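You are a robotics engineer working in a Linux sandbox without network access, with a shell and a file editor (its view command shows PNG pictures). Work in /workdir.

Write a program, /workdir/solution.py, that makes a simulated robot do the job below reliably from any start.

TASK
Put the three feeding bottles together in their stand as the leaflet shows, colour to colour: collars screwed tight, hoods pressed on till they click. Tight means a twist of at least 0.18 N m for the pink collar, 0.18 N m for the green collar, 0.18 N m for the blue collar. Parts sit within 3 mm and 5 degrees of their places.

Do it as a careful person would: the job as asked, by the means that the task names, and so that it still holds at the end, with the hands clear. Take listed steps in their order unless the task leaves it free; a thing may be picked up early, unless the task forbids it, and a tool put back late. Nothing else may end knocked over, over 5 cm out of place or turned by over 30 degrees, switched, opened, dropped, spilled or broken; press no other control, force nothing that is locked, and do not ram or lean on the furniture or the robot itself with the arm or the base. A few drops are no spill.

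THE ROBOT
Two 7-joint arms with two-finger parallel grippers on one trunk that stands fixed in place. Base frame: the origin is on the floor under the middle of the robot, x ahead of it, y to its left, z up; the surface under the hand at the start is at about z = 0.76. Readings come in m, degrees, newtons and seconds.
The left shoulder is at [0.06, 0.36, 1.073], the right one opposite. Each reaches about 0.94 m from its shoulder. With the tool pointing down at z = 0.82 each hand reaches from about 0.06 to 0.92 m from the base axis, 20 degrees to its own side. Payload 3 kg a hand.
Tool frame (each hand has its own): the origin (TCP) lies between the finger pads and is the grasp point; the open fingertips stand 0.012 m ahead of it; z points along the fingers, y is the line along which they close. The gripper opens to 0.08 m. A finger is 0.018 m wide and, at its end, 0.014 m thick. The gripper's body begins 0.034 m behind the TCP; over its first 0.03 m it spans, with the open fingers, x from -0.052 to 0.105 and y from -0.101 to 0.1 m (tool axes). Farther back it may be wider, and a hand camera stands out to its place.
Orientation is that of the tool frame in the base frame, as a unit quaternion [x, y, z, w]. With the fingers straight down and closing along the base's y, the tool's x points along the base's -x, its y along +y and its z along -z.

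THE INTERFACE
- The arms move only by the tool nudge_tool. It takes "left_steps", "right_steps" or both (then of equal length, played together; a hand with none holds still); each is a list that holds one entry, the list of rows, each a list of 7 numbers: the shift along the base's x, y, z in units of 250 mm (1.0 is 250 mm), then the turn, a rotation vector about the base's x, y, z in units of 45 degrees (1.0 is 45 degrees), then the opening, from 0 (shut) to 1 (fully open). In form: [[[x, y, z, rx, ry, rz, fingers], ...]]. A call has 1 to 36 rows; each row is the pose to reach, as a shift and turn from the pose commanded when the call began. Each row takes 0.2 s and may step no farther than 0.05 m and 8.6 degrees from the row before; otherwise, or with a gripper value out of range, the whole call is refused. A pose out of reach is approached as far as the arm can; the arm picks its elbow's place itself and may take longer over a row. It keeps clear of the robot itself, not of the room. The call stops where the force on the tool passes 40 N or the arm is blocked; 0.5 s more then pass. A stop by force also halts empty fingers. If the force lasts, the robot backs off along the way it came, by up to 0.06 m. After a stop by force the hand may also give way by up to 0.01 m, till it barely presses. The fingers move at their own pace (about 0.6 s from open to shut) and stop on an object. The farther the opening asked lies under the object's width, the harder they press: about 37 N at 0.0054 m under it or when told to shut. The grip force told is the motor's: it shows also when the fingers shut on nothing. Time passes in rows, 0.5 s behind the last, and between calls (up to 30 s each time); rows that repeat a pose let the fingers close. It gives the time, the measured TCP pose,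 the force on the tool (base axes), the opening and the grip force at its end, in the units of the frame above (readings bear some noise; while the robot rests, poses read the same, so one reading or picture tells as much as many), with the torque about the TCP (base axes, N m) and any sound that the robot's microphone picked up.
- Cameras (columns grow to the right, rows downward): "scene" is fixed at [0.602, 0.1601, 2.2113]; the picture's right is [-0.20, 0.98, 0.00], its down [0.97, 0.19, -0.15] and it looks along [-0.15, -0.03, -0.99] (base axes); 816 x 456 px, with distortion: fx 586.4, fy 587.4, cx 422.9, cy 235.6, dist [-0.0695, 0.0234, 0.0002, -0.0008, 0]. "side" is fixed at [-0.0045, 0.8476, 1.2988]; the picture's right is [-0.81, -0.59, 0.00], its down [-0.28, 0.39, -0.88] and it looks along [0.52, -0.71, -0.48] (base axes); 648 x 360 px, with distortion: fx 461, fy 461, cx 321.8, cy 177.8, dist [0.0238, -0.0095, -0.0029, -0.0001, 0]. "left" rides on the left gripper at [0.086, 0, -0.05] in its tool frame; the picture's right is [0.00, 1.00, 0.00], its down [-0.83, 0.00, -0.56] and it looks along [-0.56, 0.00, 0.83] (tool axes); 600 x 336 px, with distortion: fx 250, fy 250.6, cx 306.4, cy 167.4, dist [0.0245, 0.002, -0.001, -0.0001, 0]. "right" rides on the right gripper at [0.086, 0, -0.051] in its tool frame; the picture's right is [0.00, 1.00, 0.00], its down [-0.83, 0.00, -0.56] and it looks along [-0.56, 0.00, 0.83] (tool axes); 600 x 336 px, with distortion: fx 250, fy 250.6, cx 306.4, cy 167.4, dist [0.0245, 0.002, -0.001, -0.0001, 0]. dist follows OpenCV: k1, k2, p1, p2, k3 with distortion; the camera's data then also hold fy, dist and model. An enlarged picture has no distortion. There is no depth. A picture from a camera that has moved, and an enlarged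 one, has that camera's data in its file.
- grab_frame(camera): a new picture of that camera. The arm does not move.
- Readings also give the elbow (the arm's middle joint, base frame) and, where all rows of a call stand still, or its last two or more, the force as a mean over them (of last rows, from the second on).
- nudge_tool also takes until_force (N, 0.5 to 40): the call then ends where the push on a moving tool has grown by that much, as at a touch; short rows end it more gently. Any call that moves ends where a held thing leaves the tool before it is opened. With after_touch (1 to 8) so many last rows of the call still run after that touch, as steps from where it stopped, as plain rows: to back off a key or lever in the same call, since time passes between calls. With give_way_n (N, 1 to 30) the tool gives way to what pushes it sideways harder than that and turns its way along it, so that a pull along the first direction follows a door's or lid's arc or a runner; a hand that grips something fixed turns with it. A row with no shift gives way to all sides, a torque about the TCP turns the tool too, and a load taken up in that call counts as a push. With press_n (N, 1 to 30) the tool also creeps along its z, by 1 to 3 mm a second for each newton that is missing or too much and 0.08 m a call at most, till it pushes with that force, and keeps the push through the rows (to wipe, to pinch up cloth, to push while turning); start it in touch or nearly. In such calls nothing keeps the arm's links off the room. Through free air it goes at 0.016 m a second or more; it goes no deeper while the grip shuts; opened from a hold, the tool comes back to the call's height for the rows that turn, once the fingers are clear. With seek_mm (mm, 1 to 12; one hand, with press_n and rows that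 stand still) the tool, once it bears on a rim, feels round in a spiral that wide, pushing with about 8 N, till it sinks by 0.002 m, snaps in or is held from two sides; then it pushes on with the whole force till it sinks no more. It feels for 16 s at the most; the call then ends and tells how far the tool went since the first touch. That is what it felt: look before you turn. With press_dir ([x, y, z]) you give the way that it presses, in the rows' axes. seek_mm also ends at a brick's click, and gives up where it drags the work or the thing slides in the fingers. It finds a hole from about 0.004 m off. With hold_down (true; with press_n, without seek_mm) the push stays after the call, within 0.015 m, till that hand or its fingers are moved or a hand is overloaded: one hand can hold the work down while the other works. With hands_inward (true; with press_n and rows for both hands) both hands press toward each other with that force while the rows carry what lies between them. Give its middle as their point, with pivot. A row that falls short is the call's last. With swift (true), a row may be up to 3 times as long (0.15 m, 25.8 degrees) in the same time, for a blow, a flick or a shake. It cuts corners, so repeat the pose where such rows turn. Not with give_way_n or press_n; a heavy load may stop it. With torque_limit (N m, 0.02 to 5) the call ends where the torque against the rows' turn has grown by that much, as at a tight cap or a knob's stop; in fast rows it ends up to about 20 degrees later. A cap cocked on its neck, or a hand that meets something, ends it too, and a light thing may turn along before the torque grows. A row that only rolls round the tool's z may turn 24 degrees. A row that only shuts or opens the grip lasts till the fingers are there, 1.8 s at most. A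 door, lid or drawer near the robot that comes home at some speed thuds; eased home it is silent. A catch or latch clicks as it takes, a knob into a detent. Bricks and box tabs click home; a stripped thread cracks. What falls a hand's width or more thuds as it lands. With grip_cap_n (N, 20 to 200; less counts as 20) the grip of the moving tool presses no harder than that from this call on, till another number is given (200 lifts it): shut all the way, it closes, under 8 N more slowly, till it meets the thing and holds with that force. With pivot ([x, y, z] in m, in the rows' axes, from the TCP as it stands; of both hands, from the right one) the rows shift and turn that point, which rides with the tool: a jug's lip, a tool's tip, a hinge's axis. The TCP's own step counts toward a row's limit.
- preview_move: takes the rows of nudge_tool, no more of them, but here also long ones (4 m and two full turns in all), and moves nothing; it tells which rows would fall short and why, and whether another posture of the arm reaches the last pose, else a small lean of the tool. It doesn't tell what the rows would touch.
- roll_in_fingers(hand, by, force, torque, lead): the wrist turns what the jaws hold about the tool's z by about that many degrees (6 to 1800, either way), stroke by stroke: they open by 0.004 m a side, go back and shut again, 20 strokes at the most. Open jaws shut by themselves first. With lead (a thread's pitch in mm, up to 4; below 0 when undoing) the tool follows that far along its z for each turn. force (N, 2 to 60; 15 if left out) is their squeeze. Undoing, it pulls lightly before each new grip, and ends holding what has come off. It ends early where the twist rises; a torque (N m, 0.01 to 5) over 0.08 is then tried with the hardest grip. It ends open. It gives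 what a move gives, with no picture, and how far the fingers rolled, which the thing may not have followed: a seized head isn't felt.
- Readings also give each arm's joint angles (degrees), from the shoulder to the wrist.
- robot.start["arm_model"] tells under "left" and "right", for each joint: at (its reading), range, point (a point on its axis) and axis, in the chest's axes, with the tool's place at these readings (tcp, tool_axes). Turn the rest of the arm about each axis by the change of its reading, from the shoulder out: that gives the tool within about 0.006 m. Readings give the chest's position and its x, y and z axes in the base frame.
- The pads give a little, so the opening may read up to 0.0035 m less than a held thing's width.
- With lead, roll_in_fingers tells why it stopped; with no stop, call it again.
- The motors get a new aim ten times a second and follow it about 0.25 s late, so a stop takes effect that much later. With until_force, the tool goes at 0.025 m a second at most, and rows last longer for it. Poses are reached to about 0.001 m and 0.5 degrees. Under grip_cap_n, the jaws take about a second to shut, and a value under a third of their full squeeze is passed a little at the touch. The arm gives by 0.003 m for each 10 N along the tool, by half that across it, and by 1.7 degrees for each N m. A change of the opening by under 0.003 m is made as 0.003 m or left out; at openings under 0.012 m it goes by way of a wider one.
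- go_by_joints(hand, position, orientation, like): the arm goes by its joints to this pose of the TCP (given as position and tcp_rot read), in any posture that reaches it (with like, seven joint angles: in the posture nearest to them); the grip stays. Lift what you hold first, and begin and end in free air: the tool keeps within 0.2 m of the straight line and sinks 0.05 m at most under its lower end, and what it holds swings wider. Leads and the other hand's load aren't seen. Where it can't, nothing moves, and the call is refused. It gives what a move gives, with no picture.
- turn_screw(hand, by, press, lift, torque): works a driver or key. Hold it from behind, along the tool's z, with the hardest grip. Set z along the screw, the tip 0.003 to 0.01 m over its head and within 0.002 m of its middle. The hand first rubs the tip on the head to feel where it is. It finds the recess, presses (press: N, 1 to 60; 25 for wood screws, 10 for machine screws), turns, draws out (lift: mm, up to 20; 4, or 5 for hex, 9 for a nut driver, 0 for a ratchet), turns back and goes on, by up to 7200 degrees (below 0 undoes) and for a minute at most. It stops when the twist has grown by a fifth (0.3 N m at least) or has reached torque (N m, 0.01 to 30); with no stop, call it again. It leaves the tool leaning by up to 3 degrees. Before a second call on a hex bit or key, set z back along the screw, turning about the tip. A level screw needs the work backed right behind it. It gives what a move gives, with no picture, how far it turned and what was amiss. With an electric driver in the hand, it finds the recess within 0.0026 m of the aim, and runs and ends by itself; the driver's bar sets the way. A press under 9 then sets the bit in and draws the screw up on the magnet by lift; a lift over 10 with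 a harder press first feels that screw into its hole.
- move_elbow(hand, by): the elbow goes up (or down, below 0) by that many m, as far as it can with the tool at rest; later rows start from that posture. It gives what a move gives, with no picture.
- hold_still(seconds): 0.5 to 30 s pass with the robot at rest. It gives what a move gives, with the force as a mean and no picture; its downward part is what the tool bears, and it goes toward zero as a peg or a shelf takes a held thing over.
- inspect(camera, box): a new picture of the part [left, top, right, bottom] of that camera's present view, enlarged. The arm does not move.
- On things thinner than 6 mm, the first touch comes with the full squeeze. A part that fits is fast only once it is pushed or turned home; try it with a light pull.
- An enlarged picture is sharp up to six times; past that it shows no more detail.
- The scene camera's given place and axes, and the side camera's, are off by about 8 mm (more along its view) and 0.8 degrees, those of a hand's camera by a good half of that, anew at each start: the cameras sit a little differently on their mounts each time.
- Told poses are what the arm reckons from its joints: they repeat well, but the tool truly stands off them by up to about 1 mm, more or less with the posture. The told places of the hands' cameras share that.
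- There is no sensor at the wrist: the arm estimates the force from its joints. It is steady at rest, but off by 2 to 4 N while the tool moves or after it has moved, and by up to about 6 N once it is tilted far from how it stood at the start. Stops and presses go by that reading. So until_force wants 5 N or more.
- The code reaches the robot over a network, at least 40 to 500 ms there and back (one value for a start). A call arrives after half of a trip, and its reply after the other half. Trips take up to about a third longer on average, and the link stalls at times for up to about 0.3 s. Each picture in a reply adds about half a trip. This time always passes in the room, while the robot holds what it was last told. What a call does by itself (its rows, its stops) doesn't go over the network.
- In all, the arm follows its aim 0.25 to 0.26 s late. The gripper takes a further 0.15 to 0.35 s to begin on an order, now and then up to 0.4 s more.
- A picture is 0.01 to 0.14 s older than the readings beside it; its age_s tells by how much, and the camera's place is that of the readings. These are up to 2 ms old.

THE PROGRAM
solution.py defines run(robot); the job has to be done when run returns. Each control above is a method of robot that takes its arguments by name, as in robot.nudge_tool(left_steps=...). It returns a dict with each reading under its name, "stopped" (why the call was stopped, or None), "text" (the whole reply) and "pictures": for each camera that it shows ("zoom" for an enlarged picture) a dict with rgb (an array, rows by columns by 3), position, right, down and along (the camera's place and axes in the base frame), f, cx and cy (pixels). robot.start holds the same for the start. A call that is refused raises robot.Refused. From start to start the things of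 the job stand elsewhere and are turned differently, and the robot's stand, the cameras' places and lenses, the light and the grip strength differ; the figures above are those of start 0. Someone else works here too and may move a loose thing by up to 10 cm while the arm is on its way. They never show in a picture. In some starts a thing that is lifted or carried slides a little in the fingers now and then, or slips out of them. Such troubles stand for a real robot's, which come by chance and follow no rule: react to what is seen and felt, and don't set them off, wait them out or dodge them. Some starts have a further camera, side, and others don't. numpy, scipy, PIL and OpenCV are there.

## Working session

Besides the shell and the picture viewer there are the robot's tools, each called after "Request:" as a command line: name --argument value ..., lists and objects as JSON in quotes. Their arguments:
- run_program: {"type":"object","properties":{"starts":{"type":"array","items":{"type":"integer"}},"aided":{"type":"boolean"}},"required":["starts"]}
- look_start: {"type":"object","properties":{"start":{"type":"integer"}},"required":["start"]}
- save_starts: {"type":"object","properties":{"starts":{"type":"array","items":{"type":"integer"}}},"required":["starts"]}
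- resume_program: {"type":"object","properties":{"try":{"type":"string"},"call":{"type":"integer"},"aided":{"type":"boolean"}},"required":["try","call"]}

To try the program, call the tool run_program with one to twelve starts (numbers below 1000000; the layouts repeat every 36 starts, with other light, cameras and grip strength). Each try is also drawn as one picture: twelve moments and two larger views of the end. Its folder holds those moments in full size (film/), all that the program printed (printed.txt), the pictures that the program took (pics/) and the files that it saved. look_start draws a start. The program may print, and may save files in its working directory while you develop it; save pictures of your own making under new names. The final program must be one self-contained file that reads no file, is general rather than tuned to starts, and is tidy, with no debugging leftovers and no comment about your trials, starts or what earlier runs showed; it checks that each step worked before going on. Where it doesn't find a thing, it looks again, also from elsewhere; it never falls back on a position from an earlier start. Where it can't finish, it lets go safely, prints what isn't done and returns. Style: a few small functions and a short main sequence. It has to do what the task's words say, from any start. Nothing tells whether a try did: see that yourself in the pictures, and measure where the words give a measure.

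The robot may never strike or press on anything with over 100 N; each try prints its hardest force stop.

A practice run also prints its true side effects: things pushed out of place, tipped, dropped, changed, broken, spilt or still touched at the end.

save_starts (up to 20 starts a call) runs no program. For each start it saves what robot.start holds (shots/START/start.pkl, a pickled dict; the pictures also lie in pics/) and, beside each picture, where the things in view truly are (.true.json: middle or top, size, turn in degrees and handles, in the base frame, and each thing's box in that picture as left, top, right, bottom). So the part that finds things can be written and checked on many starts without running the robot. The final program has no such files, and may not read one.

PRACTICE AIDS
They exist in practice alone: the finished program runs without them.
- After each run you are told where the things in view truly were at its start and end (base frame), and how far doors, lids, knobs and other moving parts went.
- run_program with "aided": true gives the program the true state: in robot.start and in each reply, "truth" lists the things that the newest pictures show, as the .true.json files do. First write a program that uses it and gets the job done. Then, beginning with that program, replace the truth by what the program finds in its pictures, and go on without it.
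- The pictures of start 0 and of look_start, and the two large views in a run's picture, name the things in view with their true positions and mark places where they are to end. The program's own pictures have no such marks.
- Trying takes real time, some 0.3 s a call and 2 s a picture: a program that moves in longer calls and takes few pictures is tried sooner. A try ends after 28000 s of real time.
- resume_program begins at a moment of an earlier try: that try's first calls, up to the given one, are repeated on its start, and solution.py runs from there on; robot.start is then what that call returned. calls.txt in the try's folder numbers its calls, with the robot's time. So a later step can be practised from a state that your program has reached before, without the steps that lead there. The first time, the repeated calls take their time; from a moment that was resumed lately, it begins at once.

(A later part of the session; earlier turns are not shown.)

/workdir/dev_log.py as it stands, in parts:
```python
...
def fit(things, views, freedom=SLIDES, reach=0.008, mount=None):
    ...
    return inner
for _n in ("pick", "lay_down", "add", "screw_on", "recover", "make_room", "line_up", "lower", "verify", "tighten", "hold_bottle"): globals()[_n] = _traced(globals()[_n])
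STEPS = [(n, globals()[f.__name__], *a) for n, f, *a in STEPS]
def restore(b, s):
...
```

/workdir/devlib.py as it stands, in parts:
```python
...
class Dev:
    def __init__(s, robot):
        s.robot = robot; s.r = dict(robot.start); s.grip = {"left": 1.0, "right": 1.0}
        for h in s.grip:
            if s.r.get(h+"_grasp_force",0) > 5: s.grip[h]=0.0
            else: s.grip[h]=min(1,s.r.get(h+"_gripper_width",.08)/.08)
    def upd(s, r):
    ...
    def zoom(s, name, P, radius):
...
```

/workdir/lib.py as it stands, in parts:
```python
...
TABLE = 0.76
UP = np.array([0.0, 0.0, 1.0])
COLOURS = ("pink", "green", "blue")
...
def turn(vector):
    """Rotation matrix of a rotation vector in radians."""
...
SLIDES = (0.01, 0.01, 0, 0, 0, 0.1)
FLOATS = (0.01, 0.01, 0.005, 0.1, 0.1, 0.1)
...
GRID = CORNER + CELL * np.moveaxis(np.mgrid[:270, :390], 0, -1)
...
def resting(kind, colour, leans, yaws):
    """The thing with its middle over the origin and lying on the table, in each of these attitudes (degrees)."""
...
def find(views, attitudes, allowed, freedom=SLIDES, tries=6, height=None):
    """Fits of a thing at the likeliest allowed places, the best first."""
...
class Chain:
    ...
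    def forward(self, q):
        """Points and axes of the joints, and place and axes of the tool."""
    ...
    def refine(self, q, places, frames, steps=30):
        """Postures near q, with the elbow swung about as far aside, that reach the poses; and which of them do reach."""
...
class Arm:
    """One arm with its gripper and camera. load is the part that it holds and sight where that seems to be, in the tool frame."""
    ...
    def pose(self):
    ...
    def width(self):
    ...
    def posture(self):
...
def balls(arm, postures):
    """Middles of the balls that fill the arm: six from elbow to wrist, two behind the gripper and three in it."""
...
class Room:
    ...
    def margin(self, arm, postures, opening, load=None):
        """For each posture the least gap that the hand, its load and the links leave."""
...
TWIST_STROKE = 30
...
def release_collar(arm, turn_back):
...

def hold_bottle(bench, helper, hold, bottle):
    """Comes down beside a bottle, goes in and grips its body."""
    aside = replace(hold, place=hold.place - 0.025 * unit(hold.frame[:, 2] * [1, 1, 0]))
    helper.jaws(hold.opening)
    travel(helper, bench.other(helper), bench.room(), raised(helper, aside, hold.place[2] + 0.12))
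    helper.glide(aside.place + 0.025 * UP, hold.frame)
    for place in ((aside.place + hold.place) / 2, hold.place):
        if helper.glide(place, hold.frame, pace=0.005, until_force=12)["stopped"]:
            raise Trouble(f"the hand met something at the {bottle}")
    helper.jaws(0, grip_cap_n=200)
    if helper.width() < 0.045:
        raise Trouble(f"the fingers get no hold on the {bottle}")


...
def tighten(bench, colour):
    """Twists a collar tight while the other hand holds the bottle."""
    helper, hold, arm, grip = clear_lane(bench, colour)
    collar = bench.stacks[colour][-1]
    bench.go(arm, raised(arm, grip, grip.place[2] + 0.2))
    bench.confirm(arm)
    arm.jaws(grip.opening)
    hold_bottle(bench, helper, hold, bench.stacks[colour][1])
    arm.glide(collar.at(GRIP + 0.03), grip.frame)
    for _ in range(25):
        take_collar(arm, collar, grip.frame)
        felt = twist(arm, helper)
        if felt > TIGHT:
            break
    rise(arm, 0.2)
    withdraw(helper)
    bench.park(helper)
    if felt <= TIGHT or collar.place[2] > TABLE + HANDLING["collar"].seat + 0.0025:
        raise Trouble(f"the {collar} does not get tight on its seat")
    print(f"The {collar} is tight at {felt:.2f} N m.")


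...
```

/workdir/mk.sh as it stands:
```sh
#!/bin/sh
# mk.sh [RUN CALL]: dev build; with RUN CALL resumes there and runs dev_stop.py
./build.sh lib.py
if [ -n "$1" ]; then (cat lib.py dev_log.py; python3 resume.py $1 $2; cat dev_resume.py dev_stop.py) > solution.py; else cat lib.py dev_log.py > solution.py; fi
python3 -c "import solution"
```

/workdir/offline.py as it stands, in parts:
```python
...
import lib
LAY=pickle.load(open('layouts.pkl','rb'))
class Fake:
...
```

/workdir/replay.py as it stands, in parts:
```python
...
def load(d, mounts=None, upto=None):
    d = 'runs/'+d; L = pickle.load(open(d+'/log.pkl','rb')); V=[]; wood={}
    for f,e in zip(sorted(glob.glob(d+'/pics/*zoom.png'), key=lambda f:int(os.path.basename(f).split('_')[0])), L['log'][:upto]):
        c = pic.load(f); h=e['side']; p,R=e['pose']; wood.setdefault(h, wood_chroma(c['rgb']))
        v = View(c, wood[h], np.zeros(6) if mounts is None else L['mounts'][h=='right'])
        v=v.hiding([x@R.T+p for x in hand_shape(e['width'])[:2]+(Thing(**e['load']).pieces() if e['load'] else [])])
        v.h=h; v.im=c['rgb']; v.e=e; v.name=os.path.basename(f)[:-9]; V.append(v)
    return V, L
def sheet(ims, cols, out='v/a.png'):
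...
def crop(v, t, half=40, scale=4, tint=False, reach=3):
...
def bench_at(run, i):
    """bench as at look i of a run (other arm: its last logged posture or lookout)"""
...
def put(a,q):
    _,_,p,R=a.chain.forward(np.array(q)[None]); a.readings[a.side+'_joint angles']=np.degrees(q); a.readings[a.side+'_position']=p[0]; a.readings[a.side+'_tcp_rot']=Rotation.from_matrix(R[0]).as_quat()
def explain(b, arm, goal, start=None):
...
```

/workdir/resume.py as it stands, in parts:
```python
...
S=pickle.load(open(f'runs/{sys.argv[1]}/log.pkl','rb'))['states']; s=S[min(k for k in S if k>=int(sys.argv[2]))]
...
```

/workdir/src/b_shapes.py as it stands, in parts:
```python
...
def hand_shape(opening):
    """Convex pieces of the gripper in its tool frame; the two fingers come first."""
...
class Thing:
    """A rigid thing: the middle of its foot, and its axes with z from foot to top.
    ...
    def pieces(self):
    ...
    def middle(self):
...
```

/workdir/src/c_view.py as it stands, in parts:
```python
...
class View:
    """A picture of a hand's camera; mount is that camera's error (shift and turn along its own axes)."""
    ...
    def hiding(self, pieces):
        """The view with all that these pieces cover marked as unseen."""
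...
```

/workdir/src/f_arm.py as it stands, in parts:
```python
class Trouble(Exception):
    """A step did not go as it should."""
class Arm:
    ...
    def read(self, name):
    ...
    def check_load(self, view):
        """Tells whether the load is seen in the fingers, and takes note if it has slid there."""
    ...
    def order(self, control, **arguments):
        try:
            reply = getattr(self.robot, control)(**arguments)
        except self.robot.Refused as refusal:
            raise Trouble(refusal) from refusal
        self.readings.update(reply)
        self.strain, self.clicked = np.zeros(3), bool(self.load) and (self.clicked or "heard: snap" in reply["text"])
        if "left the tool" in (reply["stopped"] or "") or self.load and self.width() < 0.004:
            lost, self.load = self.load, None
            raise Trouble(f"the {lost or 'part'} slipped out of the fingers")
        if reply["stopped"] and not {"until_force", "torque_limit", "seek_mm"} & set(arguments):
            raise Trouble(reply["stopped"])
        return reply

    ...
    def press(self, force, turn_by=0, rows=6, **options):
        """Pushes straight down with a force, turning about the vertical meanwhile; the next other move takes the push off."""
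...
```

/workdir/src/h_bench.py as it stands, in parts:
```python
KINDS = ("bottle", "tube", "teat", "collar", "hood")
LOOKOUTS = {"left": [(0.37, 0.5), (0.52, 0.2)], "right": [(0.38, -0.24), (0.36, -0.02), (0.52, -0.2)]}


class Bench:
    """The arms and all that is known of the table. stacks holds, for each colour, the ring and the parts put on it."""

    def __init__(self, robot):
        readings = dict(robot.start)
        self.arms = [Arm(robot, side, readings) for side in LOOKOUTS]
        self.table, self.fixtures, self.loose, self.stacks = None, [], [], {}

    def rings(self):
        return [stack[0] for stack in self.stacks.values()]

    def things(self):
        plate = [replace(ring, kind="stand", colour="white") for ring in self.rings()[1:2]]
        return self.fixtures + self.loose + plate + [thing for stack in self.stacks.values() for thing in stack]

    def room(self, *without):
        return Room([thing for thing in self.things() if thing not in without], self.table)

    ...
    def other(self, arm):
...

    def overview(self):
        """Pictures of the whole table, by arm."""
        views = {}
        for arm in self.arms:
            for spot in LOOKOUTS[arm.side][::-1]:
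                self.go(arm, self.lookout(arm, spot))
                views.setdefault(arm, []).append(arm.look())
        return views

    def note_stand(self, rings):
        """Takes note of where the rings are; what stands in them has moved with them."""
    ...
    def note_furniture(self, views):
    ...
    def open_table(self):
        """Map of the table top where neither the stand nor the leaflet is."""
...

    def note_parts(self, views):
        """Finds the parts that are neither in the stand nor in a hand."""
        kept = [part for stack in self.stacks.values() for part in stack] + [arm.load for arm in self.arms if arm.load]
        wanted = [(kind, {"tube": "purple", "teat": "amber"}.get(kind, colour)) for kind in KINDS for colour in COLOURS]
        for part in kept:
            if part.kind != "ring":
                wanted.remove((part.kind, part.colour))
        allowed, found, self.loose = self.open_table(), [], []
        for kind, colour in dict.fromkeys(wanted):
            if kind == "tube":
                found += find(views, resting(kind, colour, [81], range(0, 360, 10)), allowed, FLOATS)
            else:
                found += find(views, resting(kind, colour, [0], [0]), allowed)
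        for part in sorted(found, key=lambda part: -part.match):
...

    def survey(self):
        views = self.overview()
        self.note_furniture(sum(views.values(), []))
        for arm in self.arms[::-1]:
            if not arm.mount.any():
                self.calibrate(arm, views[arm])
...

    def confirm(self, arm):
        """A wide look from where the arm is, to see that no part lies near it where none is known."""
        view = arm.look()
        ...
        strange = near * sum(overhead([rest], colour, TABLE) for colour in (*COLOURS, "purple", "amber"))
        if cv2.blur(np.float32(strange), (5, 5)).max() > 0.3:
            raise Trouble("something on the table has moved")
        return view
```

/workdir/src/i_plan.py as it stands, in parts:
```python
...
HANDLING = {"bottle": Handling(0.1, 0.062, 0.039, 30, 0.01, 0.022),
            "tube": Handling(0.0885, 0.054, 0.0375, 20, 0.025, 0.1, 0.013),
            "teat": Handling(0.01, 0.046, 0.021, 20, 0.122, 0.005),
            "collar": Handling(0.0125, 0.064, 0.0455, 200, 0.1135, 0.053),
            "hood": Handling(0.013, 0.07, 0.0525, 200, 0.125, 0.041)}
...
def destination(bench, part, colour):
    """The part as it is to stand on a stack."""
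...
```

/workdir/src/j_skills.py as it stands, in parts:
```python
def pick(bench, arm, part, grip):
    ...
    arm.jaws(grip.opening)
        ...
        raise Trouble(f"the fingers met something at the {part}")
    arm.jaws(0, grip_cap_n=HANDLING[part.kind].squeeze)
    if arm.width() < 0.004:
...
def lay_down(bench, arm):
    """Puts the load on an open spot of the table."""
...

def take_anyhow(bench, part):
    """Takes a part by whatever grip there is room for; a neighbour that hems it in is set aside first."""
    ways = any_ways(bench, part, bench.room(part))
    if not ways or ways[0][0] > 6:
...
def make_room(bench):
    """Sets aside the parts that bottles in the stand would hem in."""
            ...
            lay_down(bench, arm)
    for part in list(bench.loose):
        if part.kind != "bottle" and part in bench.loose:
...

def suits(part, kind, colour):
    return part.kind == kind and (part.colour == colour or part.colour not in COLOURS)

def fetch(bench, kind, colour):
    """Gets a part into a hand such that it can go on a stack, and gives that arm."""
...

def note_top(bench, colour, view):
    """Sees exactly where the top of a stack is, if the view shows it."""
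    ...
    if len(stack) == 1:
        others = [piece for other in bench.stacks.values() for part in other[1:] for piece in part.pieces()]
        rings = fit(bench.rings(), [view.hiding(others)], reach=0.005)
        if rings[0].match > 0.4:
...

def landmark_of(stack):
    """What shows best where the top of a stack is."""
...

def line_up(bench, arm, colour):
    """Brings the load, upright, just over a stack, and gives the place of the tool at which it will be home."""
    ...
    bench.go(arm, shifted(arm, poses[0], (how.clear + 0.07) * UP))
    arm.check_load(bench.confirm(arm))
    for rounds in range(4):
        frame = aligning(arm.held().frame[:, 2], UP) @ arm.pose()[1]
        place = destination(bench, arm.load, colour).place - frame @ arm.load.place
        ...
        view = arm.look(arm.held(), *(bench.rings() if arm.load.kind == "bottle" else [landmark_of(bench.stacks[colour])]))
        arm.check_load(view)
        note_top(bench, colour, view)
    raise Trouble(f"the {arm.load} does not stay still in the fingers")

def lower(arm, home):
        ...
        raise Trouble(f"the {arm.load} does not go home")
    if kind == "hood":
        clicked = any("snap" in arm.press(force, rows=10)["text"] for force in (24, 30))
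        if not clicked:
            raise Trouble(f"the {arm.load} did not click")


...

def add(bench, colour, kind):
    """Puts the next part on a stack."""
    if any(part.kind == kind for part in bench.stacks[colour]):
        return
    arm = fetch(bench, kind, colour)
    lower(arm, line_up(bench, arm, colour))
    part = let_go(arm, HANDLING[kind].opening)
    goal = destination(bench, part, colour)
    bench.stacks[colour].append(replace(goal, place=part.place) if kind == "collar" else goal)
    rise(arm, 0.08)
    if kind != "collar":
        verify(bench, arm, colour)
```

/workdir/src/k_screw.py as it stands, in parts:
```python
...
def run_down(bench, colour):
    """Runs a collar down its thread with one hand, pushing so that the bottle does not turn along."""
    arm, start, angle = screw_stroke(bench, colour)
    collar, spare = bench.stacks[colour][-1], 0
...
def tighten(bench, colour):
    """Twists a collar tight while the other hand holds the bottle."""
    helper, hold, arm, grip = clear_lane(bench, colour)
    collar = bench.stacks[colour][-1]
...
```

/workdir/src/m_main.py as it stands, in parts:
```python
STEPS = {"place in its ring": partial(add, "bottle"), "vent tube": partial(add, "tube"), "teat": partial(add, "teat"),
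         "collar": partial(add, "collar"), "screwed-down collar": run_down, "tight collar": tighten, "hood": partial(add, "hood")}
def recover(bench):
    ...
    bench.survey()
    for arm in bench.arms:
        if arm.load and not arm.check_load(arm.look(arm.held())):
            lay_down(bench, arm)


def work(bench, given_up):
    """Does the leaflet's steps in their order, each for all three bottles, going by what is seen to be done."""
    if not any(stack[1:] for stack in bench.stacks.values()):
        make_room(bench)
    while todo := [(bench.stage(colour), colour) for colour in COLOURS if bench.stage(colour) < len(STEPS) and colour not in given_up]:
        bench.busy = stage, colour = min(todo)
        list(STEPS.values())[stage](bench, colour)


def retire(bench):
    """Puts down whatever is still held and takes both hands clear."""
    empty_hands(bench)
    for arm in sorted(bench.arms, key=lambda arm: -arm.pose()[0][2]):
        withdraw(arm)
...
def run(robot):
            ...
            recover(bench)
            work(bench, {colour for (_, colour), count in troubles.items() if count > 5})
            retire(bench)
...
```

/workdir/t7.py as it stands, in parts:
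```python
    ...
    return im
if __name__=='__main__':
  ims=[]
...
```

```bash
cd /workdir && python3 - <<'EOF'
def sub(f, a, b, n=1):
    s=open(f).read(); assert s.count(a)>=1, (f,a); open(f,'w').write(s.replace(a,b) if n==0 else s.replace(a,b,n))
f='src/h_bench.py'; s=open(f).read()
i=s.index('    def note_parts'); j=s.index('    def survey')
s=s[:i]+'''    def missing(self):
        """How many parts of each kind and colour are not accounted for."""
        whole = Counter((kind, {"tube": "purple", "teat": "amber"}.get(kind, colour)) for kind in KINDS for colour in COLOURS)
        return whole - Counter((part.kind, part.colour) for part in self.things() + [arm.load for arm in self.arms if arm.load])

    def note_parts(self, views):
        """Finds the parts on the table, however they lie."""
        allowed, found, self.loose = self.open_table(), [], []
        for (kind, colour), count in self.missing().items():
            fits = []
            for lean in RESTS[kind]:
                if sum(part.match > 0.85 for part in fits) < count:
                    attitudes = resting(kind, colour, [lean], range(0, 360, 10) if lean % 180 else [0])
                    fits += find(views, attitudes, allowed, FLOATS if lean % 180 else SLIDES)
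            found += fits
        for part in sorted(found, key=lambda part: -part.match):
            apart = all(np.linalg.norm((part.middle() - other.middle())[:2]) > 0.025 for other in self.loose if other.colour == part.colour)
            if (part.kind, part.colour) in self.missing() and part.match > 0.4 and apart:
                self.loose.append(part)

    def note_perched(self, views):
        """Finds parts that have fallen on a stack; one that has fallen right into its place counts as put on."""
        for stack, (kind, colour) in itertools.product(self.stacks.values(), self.missing()):
            if KINDS.index(kind) == len(stack) - 1 and (kind, colour) in self.missing():
                home = Thing(kind, colour, np.append(stack[0].place[:2], TABLE + HANDLING[kind].seat), np.eye(3))
                part, = fit([replace(home, kind="flange" if kind == "tube" else kind, place=home.place + 0.005 * UP)], views, FLOATS, 0.015)
                off = np.abs(part.middle() - replace(home, kind=part.kind).middle())
                sits = (off < (0.007, 0.007, 0.02)).all() and part.lean() < 20 if kind == "collar" else (off < 0.003).all() and part.lean() < 8
                if part.match > 0.5 and sits and kind != "hood" and suits(part, part.kind, stack[0].colour):
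                    home.place[2] += off[2] * (kind == "collar")
                    stack.append(home)
                elif part.match > 0.5:
                    self.loose.append(replace(part, kind=kind))

'''+s[j:]
open(f,'w').write(s)
sub(f,'''        self.note_furniture(sum(views.values(), []))
        self.note_parts(sum(views.values(), []))
''','''        views = sum(views.values(), [])
        self.note_furniture(views)
        for stack in self.stacks.values():
            while stack[1:] and fit([landmark_of(stack)], views)[0].match < 0.2:
                stack.pop()
        self.note_parts(views)
        self.note_perched(views)
''')
sub(f,'''        if cv2.blur(np.float32(strange), (5, 5)).max() > 0.3:
            raise''','''        strange = (cv2.blur(np.float32(strange), (5, 5)) > 0.3) & ~self.doubted
        if strange.any():
            self.doubted |= cv2.dilate(np.uint8(strange), np.ones((9, 9))) > 0
            raise''')
sub(f,'''A wide look from where the arm is, to see that no part lies near it where none is known."""''','''A wide look from where the arm is, to see that no part lies near it where none is known; a spot is doubted only once."""''')
sub(f,'''        self.table, self.fixtures, self.loose, self.stacks = None, [], [], {}
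''','''        self.table, self.fixtures, self.loose, self.stacks = None, [], [], {}
        self.doubted, self.busy = np.zeros(GRID.shape[:2], bool), None

    def stage(self, colour):
        """How many steps are done for a bottle."""
        return sum(1 + part.worked for part in self.stacks.get(colour, [])[1:])
''')
sub(f,'LOOKOUTS =','''RESTS = {"bottle": (0, 90), "tube": (81,), "teat": (0, 114), "collar": (0, 180), "hood": (0, 93, 180)}
LOOKOUTS =''')
f='src/j_skills.py'
s=open(f).read()
i=s.index('def suits'); j=s.index('def fetch'); suits=s[i:j]; s=s[:i]+s[j:]
i=s.index('def landmark_of'); j=s.index('def line_up'); lm=s[i:j]; s=s[:i]+s[j:]
open(f,'w').write(s)
sub('src/h_bench.py','class Bench:',suits+lm+'class Bench:')
sub(f,'''    for arm in bench.arms:
        if arm.load:
            lay_down(bench, arm)
    for part in list''','''    for part in list''')
sub(f,'''def take_anyhow(bench, part):
    """Takes a part by whatever grip there is room for; a neighbour that hems it in is set aside first."""
''','''def empty_hands(bench):
    for arm in bench.arms:
        if arm.load:
            lay_down(bench, arm)


def take_anyhow(bench, part):
    """Takes a part by whatever grip there is room for; a neighbour that hems it in is set aside first."""
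    empty_hands(bench)
''')
sub(f,'''    arm.check_load(bench.confirm(arm))
    for rounds in range(4):
        frame''','''    view = bench.confirm(arm)
    for rounds in range(4):
        if not arm.check_load(view):
            break
        frame''')
sub(f,'''        arm.check_load(view)
        note_top''','''        note_top''')
sub(f,'''does not stay still in the fingers''','''does not stay put in the fingers''')
sub(f,'''    if kind == "hood":
        clicked = any("snap" in arm.press(force, rows=10)["text"] for force in (24, 30))
        if not clicked:
            raise Trouble(f"the {arm.load} did not click")
''','''    for force in (24, 30):
        if kind == "hood" and not arm.clicked:
            arm.press(force, rows=10, torque_limit=2)
    if kind == "hood" and not arm.clicked:
        raise Trouble(f"the {arm.load} did not click")
''')
sub(f,'''def add(bench, colour, kind):
    """Puts the next part on a stack."""
    if any(part.kind == kind for part in bench.stacks[colour]):
        return
''','''def add(kind, bench, colour):
    """Puts the next part on a stack."""
''')
sub(f,'''    goal = destination(bench, part, colour)
    bench.stacks[colour].append(replace(goal, place=part.place) if kind == "collar" else goal)
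''','''    goal = destination(bench, part, colour)
    if kind == "collar":
        goal.place = np.append(bench.stacks[colour][0].place[:2], part.place[2])
    bench.stacks[colour].append(goal)
''')
f='src/k_screw.py'
sub(f,'''    arm, start, angle = screw_stroke''','''    empty_hands(bench)
    arm, start, angle = screw_stroke''')
sub(f,'''    helper, hold, arm, grip = clear_lane''','''    empty_hands(bench)
    helper, hold, arm, grip = clear_lane''')
f='src/m_main.py'
sub(f,'''def work(bench, given_up):''','''def work(bench, troubles):''')
sub(f,'''    if not any(stack[1:] for stack in bench.stacks.values()):
        make_room(bench)
    while todo := [(bench.stage(colour), colour) for colour in COLOURS if bench.stage(colour) < len(STEPS) and colour not in given_up]:
        bench.busy = stage, colour = min(todo)
        list(STEPS.values())[stage](bench, colour)
''','''    if not bench.busy and troubles[None] < 4:
        make_room(bench)
    while todo := [job for job in zip(map(bench.stage, COLOURS), COLOURS) if job[0] < len(STEPS) and troubles[job] < 6]:
        bench.busy = stage, colour = min(todo)
        list(STEPS.values())[stage](bench, colour)
''')
sub(f,'''work(bench, {colour for (_, colour), count in troubles.items() if count > 5})''','''work(bench, troubles)''')
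f='dev_log.py'
sub(f,'"screw_on"','"run_down"')
sub(f,'STEPS = [(n, globals()[f.__name__], *a) for n, f, *a in STEPS]','STEPS = {n: partial(add, *f.args) if isinstance(f, partial) else globals()[f.__name__] for n, f in STEPS.items()}')
EOF
./mk.sh && cat > t16.py <<'EOF'
# surveys of a run: match of stack landmarks (present) and of absent ones; note_parts
from replay import *
import replay
def views_of(run, idx):
    d='runs/'+run; L=pickle.load(open(d+'/log.pkl','rb')); fs=sorted(glob.glob(d+'/pics/*zoom.png'), key=lambda f:int(os.path.basename(f).split('_')[0])); V=[]
    for i in idx:
        e=L['log'][i]; k=e['side']=='right'; c=pic.load(fs[i]); p,R=e['pose']
        v=View(c,e['state']['woods'][k],L['mounts'][k]).hiding([x@R.T+p for x in hand_shape(e['width'])[:2]+(Thing(**e['load']).pieces() if e['load'] else [])]); v.im=c['rgb']; v.e=e; V.append(v)
    return V
def surveys(run):
    L=pickle.load(open('runs/'+run+'/log.pkl','rb')); o=[i for i,e in enumerate(L['log']) if e['who']=='overview']
    return [o[k:k+5] for k in range(0,len(o),5)]
if __name__=='__main__':
  run=sys.argv[1]
  for k in map(int,sys.argv[2:]):
    idx=surveys(run)[k]; V=views_of(run,idx); b=bench_at(run,idx[-1]+(k==0)*7); t0=time.time()
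    for a in b.arms: a.load=None
    b.note_furniture(V); print('survey',k,idx[0],[r.place[:2].round(4).tolist() for r in b.rings()], round(b.rings()[0].match,2))
    for c,st in b.stacks.items():
        print(' ',c,len(st)-1,'top %.2f'%fit([landmark_of(st)],V)[0].match, end='; ')
        while st[1:] and fit([landmark_of(st)],V)[0].match<.2: st.pop()
        if len(st)<6:
            kind=KINDS[len(st)-1]; nxt=Thing(kind,{"tube": "purple", "teat": "amber"}.get(kind, c),np.append(st[0].place[:2],TABLE+HANDLING[kind].seat),np.eye(3))
            print('absent',kind,'%.2f'%fit([landmark_of(st+[nxt])],V)[0].match,'perched %.2f'%fit([replace(nxt,kind='flange' if kind=='tube' else kind,place=nxt.place+.005*UP)],V,FLOATS,.015)[0].match)
    b.note_parts(V); b.note_perched(V)
    print('  ',[(str(p),p.middle().round(3).tolist(),round(p.lean()),round(p.match,2)) for p in b.loose], dict(b.missing()), [b.stage(c) for c in COLOURS], round(time.time()-t0,1))
EOF
python3 t16.py 028_start12 0 1 3 4 5; python3 t16.py 028_start0 1
```

```text
survey 0 0 [[0.6378, 0.0855], [0.5556, 0.1107], [0.4734, 0.136]] 0.99
  blue 0 top 0.97; absent bottle 0.28 perched 0.27
  green 0 top 0.97; absent bottle 0.27 perched 0.30
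  pink 0 top 0.99; absent bottle 0.27 perched 0.33
   [('green collar', [0.428, -0.108, 0.77], 0, np.float64(1.0)), ('blue collar', [0.513, -0.122, 0.77], 0, np.float64(1.0)), ('green hood', [0.435, -0.336, 0.785], 0, np.float64(1.0)), ('pink collar', [0.642, -0.156, 0.77], 0, np.float64(1.0)), ('pink hood', [0.687, -0.298, 0.785], 0, np.float64(0.99)), ('blue hood', [0.576, -0.26, 0.785], 0, np.float64(0.98)), ('teat', [0.74, -0.157, 0.782], 0, np.float64(0.97)), ('teat', [0.83, -0.224, 0.782], 0, np.float64(0.96)), ('teat', [0.646, -0.063, 0.782], 0, np.float64(0.96)), ('tube', [0.449, 0.259, 0.774], 81, np.float64(0.96)), ('tube', [0.757, 0.415, 0.774], 83, np.float64(0.9)), ('tube', [0.653, 0.279, 0.774], 81, np.float64(0.9)), ('green bottle', [0.559, 0.301, 0.817], 0, np.float64(0.81)), ('pink bottle', [0.607, 0.397, 0.817], 0, np.float64(0.79)), ('blue bottle', [0.444, 0.378, 0.817], 0, np.float64(0.78))] {} [0, 0, 0] 3.0
survey 1 84 [[0.6376, 0.0859], [0.5554, 0.1112], [0.4733, 0.1365]] 0.68
  blue 3 top 0.91; absent collar 0.56 perched 0.22
  green 3 top 0.82; absent collar 0.46 perched 0.53
  pink 4 top 0.97; absent hood 0.34 perched 0.56
   [('green collar', [0.428, -0.108, 0.77], 0, np.float64(1.0)), ('green hood', [0.435, -0.336, 0.785], 0, np.float64(1.0)), ('blue collar', [0.512, -0.122, 0.77], 0, np.float64(1.0)), ('pink hood', [0.688, -0.299, 0.785], 0, np.float64(0.99)), ('blue hood', [0.576, -0.26, 0.785], 0, np.float64(0.96))] {} [4, 3, 3] 1.6
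survey 3 109 [[0.6378, 0.0862], [0.5558, 0.1121], [0.4737, 0.138]] 0.69
  blue 3 top 0.40; absent collar 0.56 perched 0.86
  green 4 top 0.93; absent hood 0.24 perched 0.49
  pink 4 top 0.98; absent hood 0.26 perched 0.57
   [('pink hood', [0.688, -0.299, 0.785], 0, np.float64(1.0)), ('green hood', [0.435, -0.336, 0.785], 0, np.float64(1.0)), ('blue hood', [0.576, -0.26, 0.785], 0, np.float64(0.99))] {} [4, 4, 4] 1.5
survey 4 115 [[0.6377, 0.086], [0.5557, 0.112], [0.4737, 0.138]] 0.68
  blue 3 top 0.39; absent collar 0.55 perched 0.87
  green 4 top 0.94; absent hood 0.27 perched 0.50
  pink 4 top 0.99; absent hood 0.35 perched 0.56
   [('pink hood', [0.688, -0.299, 0.785], 0, np.float64(1.0)), ('green hood', [0.435, -0.336, 0.785], 0, np.float64(1.0)), ('blue hood', [0.576, -0.26, 0.785], 0, np.float64(0.97))] {} [4, 4, 4] 1.5
survey 5 125 [[0.6382, 0.0866], [0.5561, 0.1122], [0.474, 0.1378]] 0.72
  blue 3 top 0.00; absent tube 0.00 perched 0.00
  green 4 top 0.95; absent hood 0.27 perched 0.50
  pink 4 top 0.96; absent hood 0.25 perched 0.57
   [('pink hood', [0.688, -0.299, 0.785], 0, np.float64(1.0)), ('green hood', [0.435, -0.336, 0.785], 0, np.float64(1.0)), ('blue hood', [0.576, -0.26, 0.785], 0, np.float64(0.97)), ('teat', [0.423, 0.036, 0.774], 112, np.float64(0.81))] {('tube', 'purple'): 1, ('collar', 'blue'): 1} [4, 4, 1] 2.2
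survey 1 102 [[0.574, 0.0414], [0.5617, 0.1265], [0.5494, 0.2116]] 0.64
  blue 4 top 0.85; absent hood 0.28 perched 0.51
  green 4 top 0.97; absent hood 0.23 perched 0.53
  pink 4 top 0.97; absent hood 0.30 perched 0.66
   [('green hood', [0.657, -0.275, 0.785], 0, np.float64(1.0)), ('pink hood', [0.401, -0.303, 0.785], 0, np.float64(0.98)), ('blue hood', [0.578, -0.138, 0.785], 0, np.float64(0.98))] {} [4, 4, 4] 1.4
```

```bash
cd /workdir && grep "fit verify" runs/028_start0/trace.txt | cut -c1-120 | tail -12; cat > t17.py <<'EOF'
from t16 import *
idx=surveys('028_start12')[5]; V=views_of('028_start12',idx)
sheet([cv2.resize(v.im,(600,332)) for v in V[1:]],2)
EOF
python3 t17.py
```

```text
  88  133.0    fit verify blue bottle moved [0.7, 1.3, -0.0] turned 0.0 match 0.63 [0.5734, 0.0431, 0.827]
 108  168.4    fit verify flange moved [0.9, -2.4, 0.0] turned 0.0 match 1.00 [0.5493, 0.2094, 0.8855]
 150  240.9    fit verify flange moved [1.9, 2.9, 0.0] turned 0.0 match 1.00 [0.5599, 0.1266, 0.8855]
 191  309.0    fit verify flange moved [-3.6, 0.6, -0.0] turned 0.0 match 1.00 [0.5727, 0.0422, 0.8855]
 211  338.5    fit verify teat moved [0.7, -0.5, 0.0] turned 0.0 match 0.97 [0.5495, 0.208, 0.9041]
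 231  366.5    fit verify teat moved [0.8, 0.3, 0.0] turned 0.0 match 0.97 [0.5606, 0.127, 0.9041]
 251  394.2    fit verify teat moved [0.4, -0.1, 0.0] turned 0.0 match 0.97 [0.5728, 0.0424, 0.9041]
 298  469.0    fit verify nipple moved [-0.8, 2.6, 0.0] turned 0.0 match 0.96 [0.5482, 0.2102, 0.9096]
 353  561.8    fit verify nipple moved [-0.2, -0.2, 0.0] turned 0.0 match 0.74 [0.5587, 0.1255, 0.9096]
 408  655.3    fit verify nipple moved [-0.8, -1.7, 0.0] turned 0.0 match 0.81 [0.5718, 0.041, 0.9096]
 620 1016.5    fit verify pink hood moved [0.6, 2.1, 0.0] turned 0.0 match 0.53 [0.5488, 0.2122, 0.9098]
 642 1051.2    fit verify green hood moved [2.1, 2.1, 0.0] turned 0.0 match 0.55 [0.5627, 0.1266, 0.9098]
```

View /workdir/v/a.png

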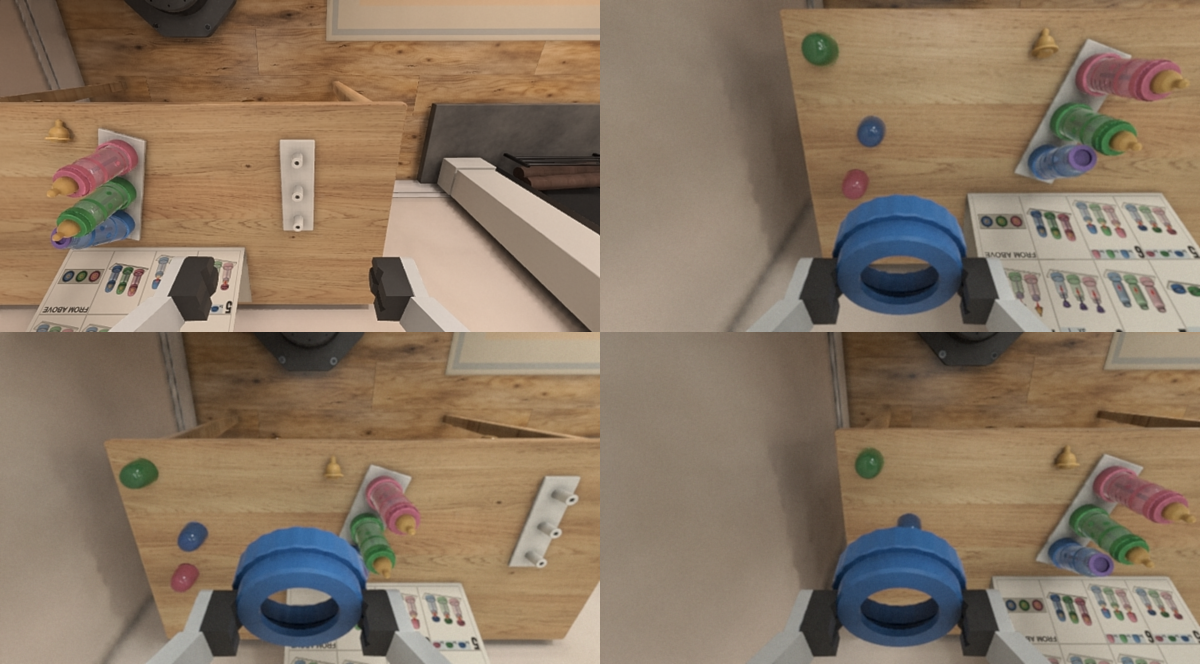

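```bash
cd /workdir && cat > t17.py <<'EOF'
from t16 import *
run='028_start12'; idx=surveys(run)[5]; V=views_of(run,idx); b=bench_at(run,idx[-1]); b.note_furniture(V)
st=b.stacks['blue'][:3]; lm=landmark_of(st); print(lm.place, lm.colour)
out=[]
for v in V[1:]:
    v.rgb=v.im
    f,=fit([lm],[v]); print(f.match, f.place-lm.place)
    out+= [crop(v,lm,30,4,False,5),crop(v,lm,30,4,True,5)]
sheet(out,4)
EOF
python3 t17.py
```

```text
[0.63914585 0.08961481 0.785     ] purple
0.0 [0. 0. 0.]
0.0 [0. 0. 0.]
0.0 [0. 0. 0.]
0.0 [0. 0. 0.]
```

View /workdir/v/a.png

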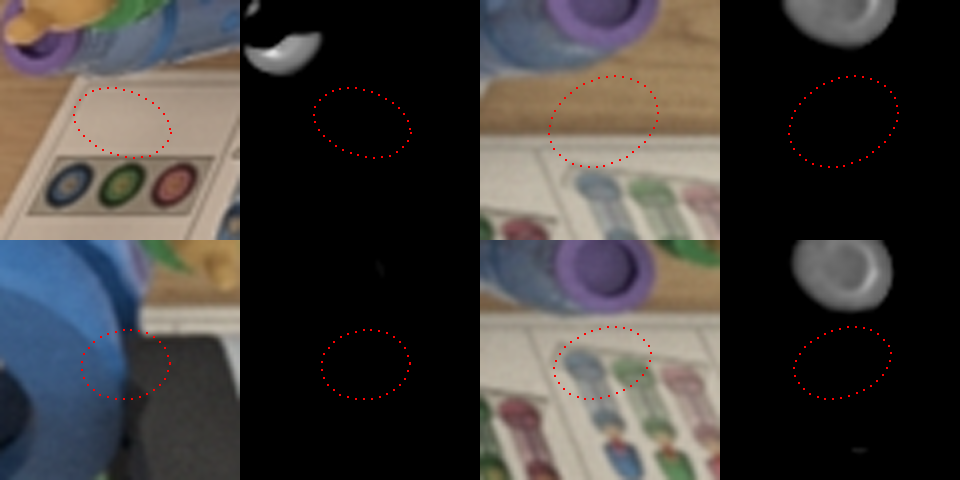

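```bash
cd /workdir && python3 - <<'EOF'
def sub(f, a, b, n=1):
    s=open(f).read(); assert s.count(a)>=1, (f,a); open(f,'w').write(s.replace(a,b) if n==0 else s.replace(a,b,n))
f='src/h_bench.py'
sub(f,'''        allowed, found, self.loose = self.open_table(), [], []
''','''        allowed, found, self.loose = self.open_table(), [], []
        views = [view.hiding(self.stacked()) for view in views]
''')
sub(f,'''    def room(self''','''    def stacked(self):
        return [piece for stack in self.stacks.values() for part in stack[1:] for piece in part.pieces()]

    def room(self''')
sub(f,'if part.match > 0.5 and sits','if part.match > 0.65 and sits')
sub(f,'''    def overview(self):
        """Pictures of the whole table, by arm."""
        views = {}
        for arm in self.arms:
            for spot in LOOKOUTS[arm.side][::-1]:
''','''    def overview(self, spots):
        """Pictures of the whole table, by arm."""
        views = {}
        for arm in self.arms:
            for spot in spots[arm.side][::-1]:
''')
sub(f,'views = self.overview()','views = self.overview(LOOKOUTS)')
sub(f,'''        self.note_parts(views)
        self.note_perched(views)
''','''        self.note_parts(views)
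        if self.missing():
            views += sum(self.overview(FURTHER_LOOKOUTS).values(), [])
            self.note_parts(views)
            self.note_perched(views)
''')
sub(f,'''

def suits''','''
FURTHER_LOOKOUTS = {"left": [(0.6, 0.45), (0.33, 0.25)], "right": [(0.6, 0.0), (0.62, -0.22)]}

def suits''')
sub('src/j_skills.py','''        others = [piece for other in bench.stacks.values() for part in other[1:] for piece in part.pieces()]
        rings = fit(bench.rings(), [view.hiding(others)], reach=0.005)''','''        rings = fit(bench.rings(), [view.hiding(bench.stacked())], reach=0.005)''')
EOF
sed -n 1,12p src/h_bench.py
cat > fake.py <<'EOF'
"""kinematic fake robot: runs the planner over the stored layouts. python3 fake.py first last"""
import lib, truth, pickle, sys, time, traceback
from lib import *
LAY=pickle.load(open('layouts.pkl','rb'))
try: TABLES=pickle.load(open('tables.pkl','rb'))
except Exception: TABLES={}
OUT=[]; S={}
class Robot:
    class Refused(Exception): pass
    def __init__(s,n): s.start=truth.start(n); s.n=n; s.clock=0
    def arm(s,side): return S['b'].arms[side=='right']
    def set(s,a,q):
        _,_,p,R=a.chain.forward(q[None]); a.readings.update({a.side+'_joint angles':np.degrees(q),a.side+'_position':p[0],a.side+'_tcp_rot':Rotation.from_matrix(R[0]).as_quat()})
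    def check(s,a,path,what):
        b=S['b']; path=np.array(path); P,R=a.chain.forward(path)[2:]
        ends=[P[0],P[-1]]+([P[k]+R[k]@a.load.place for k in (0,-1)] if a.load else [])
        near=lambda t,r: any(np.linalg.norm((t.middle()-e)[:2])<r for e in ends)
        out=[] if what=='swing' else [t for t in b.loose if near(t,.045 if t.kind=='tube' else .025)]+[t for st in b.stacks.values() if near(st[0],.04) for t in st]
        hold=any(f.name in('hold_bottle','tighten') for f in traceback.extract_stack()) and what!='swing'
        if hold: out+=[t for st in b.stacks.values() for t in st[1:]]
        room=b.room(*out); m=room.margin(a,path,a.width(),a.load if what=='swing' or P[:,2].min()>.9 else None).min()
        o=b.other(a); mine,his=balls(a,path),balls(o,o.posture()[None]); g=apart(mine[:,:6] if hold else mine,his).min()
        if m<.002 or g<.0:
            OUT.append('%s %s %s room %.0f other %.0f'%(a.side[0],what,[f.name for f in traceback.extract_stack()][3:-4],m*1000,g*1000))
    def go_by_joints(s,hand,position,orientation,like):
        a=s.arm(hand); q,ok=a.chain.refine(np.radians([like]),np.array([position]),Rotation.from_quat([orientation]).as_matrix())
        if not ok[0]: OUT.append('swing unreachable')
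        s.check(a,np.linspace(a.posture(),q[0],24),'swing'); s.set(a,q[0]); s.clock+=3; return dict(stopped=None,text='')
    def nudge_tool(s,left_steps=None,right_steps=None,**o):
        a=s.arm('left' if left_steps else 'right'); rows=np.array((left_steps or right_steps)[0]); p,R=a.pose(); q=a.posture()[None]; path=[q[0]]; short=False
        d=np.diff(np.vstack([np.zeros(7),rows]),axis=0)
        if len(rows)>36 or np.linalg.norm(d[:,:3],axis=1).max()>.2 or np.linalg.norm(d[:,3:6],axis=1).max()*45>(24 if abs(R[2,2])>.999 and not d[:,3:5].any() else 8.6): raise s.Refused('rows')
        if np.abs(rows[:,:6]).max()>1e-9:
          for r in rows[:-1] if len(rows)<8 else list(rows[:-2:2])+[rows[-1]]:
            q,ok=a.chain.refine(q,(p+r[:3]*.25)[None],(turn(np.radians(r[3:6]*45))@R)[None],16); path.append(q[0]); short|=not ok[0]
          if short: OUT.append('short %s %.0f mm'%([f.name for f in traceback.extract_stack()][3:-3],1000*np.linalg.norm(a.chain.forward(q)[2][0]-p-rows[-1,:3]*.25)))
          s.check(a,path,'nudge'); s.set(a,q[0])
        w=rows[-1,6]*.08
        if w==0:
            w=a.width()
            if 'grip_cap_n' in o:
                t=min([t for t in S['b'].loose]+[st[-1] for st in S['b'].stacks.values()],key=lambda t:np.linalg.norm((t.middle()-p)[:2]))
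                w=.0528 if t.kind=='collar' and .8<p[2]<.87 else HANDLING[t.kind].width
                if t.kind=='tube' and (p-t.place)@t.frame[:,2]<.075: w=.007
        a.readings[a.side+'_gripper_width']=w; s.clock+=.2*len(rows)+1
        return dict(stopped=None,text='heard: snap' if 'press_n' in o else '')
_init=Bench.__init__
def init(s,r): _init(s,r); S['b']=s; S['n']=r.n; [r.set(a,a.posture()) for a in s.arms]
Bench.__init__=init
class V:
    def hiding(s,p): return s
Arm.look=lambda s,*t:V()
Arm.slip=lambda s,v:Thing(s.load.kind,s.load.colour,np.zeros(3),np.eye(3),1.0)
lib.fit=lambda things,*a,**k:[replace(t,match=1.0) for t in things]
Bench.confirm=lambda s,a:V()
def note_furniture(s,v):
    if s.table: return
    L=LAY[S['n']]; s.fixtures=[Thing(**t) for t in L['fix']]; s.note_stand([Thing(**t) for t in L['rings']]); back=s.fixtures[0].place[0]+0.11
    s.table=(np.array([back-.55,S.get('edge',-.40)]),np.array([back,.68])); S['parts']=[Thing(**t) for t in L['parts']]
Bench.note_furniture=note_furniture
def note_parts(s,v):
    if 'parts' in S: s.loose=S.pop('parts')
Bench.note_parts=note_parts; Bench.note_perched=lambda s,v:None
_cal=Bench.calibrate
def cal(s,a,v): _cal(s,a,v); a.mount+=1e-6
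Bench.calibrate=cal
def twist(arm,helper):
    arm.press(25,-TWIST_STROKE,rows=15); release_collar(arm,TWIST_STROKE); return .6
lib.twist=twist
_ld=lib.lay_down
def lay_down(b,a):
    S['lay'].append(str(a.load)); _ld(b,a)
    t=b.loose[-1]
    if t.kind=='tube':
        yaw=np.degrees(np.arctan2(*t.frame[1::-1,2])); r=resting('tube','purple',[81],[yaw])[0]; b.loose[-1]=replace(r,place=r.place+np.append(t.middle()[:2],0))
    else: t.place[2]-=np.vstack(t.pieces())[:,2].min()-TABLE
lib.lay_down=lay_down
lib.print=lambda s: OUT.append(s+str(S['b'].busy)) if 'tight at' not in s else None
def play(n):
    OUT.clear(); S['lay']=[]; t0=time.time(); r=Robot(n)
    try: run(r)
    except Exception: OUT.append(traceback.format_exc()[-700:])
    print(n,'sim %.0f real %.0f'%(r.clock,time.time()-t0),S['lay'],*['\n    %s x%d'%kv for kv in Counter(OUT).items()],flush=True)
if __name__=='__main__':
    for n in map(int,sys.argv[1:]): play(n)
EOF
./mk.sh; OMP_NUM_THREADS=1 OPENBLAS_NUM_THREADS=1 timeout 560 python3 fake.py 0 > f0.txt 2>&1 & OMP_NUM_THREADS=1 OPENBLAS_NUM_THREADS=1 timeout 560 python3 fake.py 14 ; wait; cat f0.txt
```

```text
KINDS = ("bottle", "tube", "teat", "collar", "hood")
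RESTS = {"bottle": (0, 90), "tube": (81,), "teat": (0, 114), "collar": (0, 180), "hood": (0, 93, 180)}
LOOKOUTS = {"left": [(0.37, 0.5), (0.52, 0.2)], "right": [(0.38, -0.24), (0.36, -0.02), (0.52, -0.2)]}

FURTHER_LOOKOUTS = {"left": [(0.6, 0.45), (0.33, 0.25)], "right": [(0.6, 0.0), (0.62, -0.22)]}

def suits(part, kind, colour):
    return part.kind == kind and (part.colour == colour or part.colour not in COLOURS)


def landmark_of(stack):
    """What shows best where the top of a stack is."""
14 sim 1014 real 84 ['tube', 'tube'] 
    r swing ['work', 'tighten', 'hold_bottle', 'travel'] room 0 other -1 x3 
    Trouble: there is no free way for the arm.(5, 'blue') x3 
    short ['recover', 'withdraw', 'rise', 'glide'] 1 mm x3 
    r swing ['recover', 'survey', 'overview', 'go', 'park', 'travel'] room -4 other 4 x3 
    r swing ['work', 'tighten', 'hold_bottle', 'travel'] room 0 other 22 x1 
    r swing ['work', 'tighten', 'park', 'travel'] room 0 other 26 x1
0 sim 795 real 71 ['tube', 'tube'] 
    short ['work', 'add', 'fetch', 'pick', 'rise', 'glide'] 0 mm x1 
    l swing ['work', 'add', 'line_up', 'go', 'travel'] room 40 other -22 x1 
    l nudge ['work', 'add', 'line_up', 'glide'] room 40 other -22 x1 
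    r swing ['work', 'tighten', 'hold_bottle', 'travel'] room 0 other 31 x1 
    r swing ['work', 'tighten', 'park', 'travel'] room 0 other 32 x1 
    l nudge ['work', 'tighten', 'hold_bottle', 'glide'] room 39 other -4 x1 
    l nudge ['work', 'tighten', 'hold_bottle', 'glide'] room 39 other -14 x1 
    l nudge ['work', 'tighten', 'withdraw', 'glide'] room 39 other -13 x1
```

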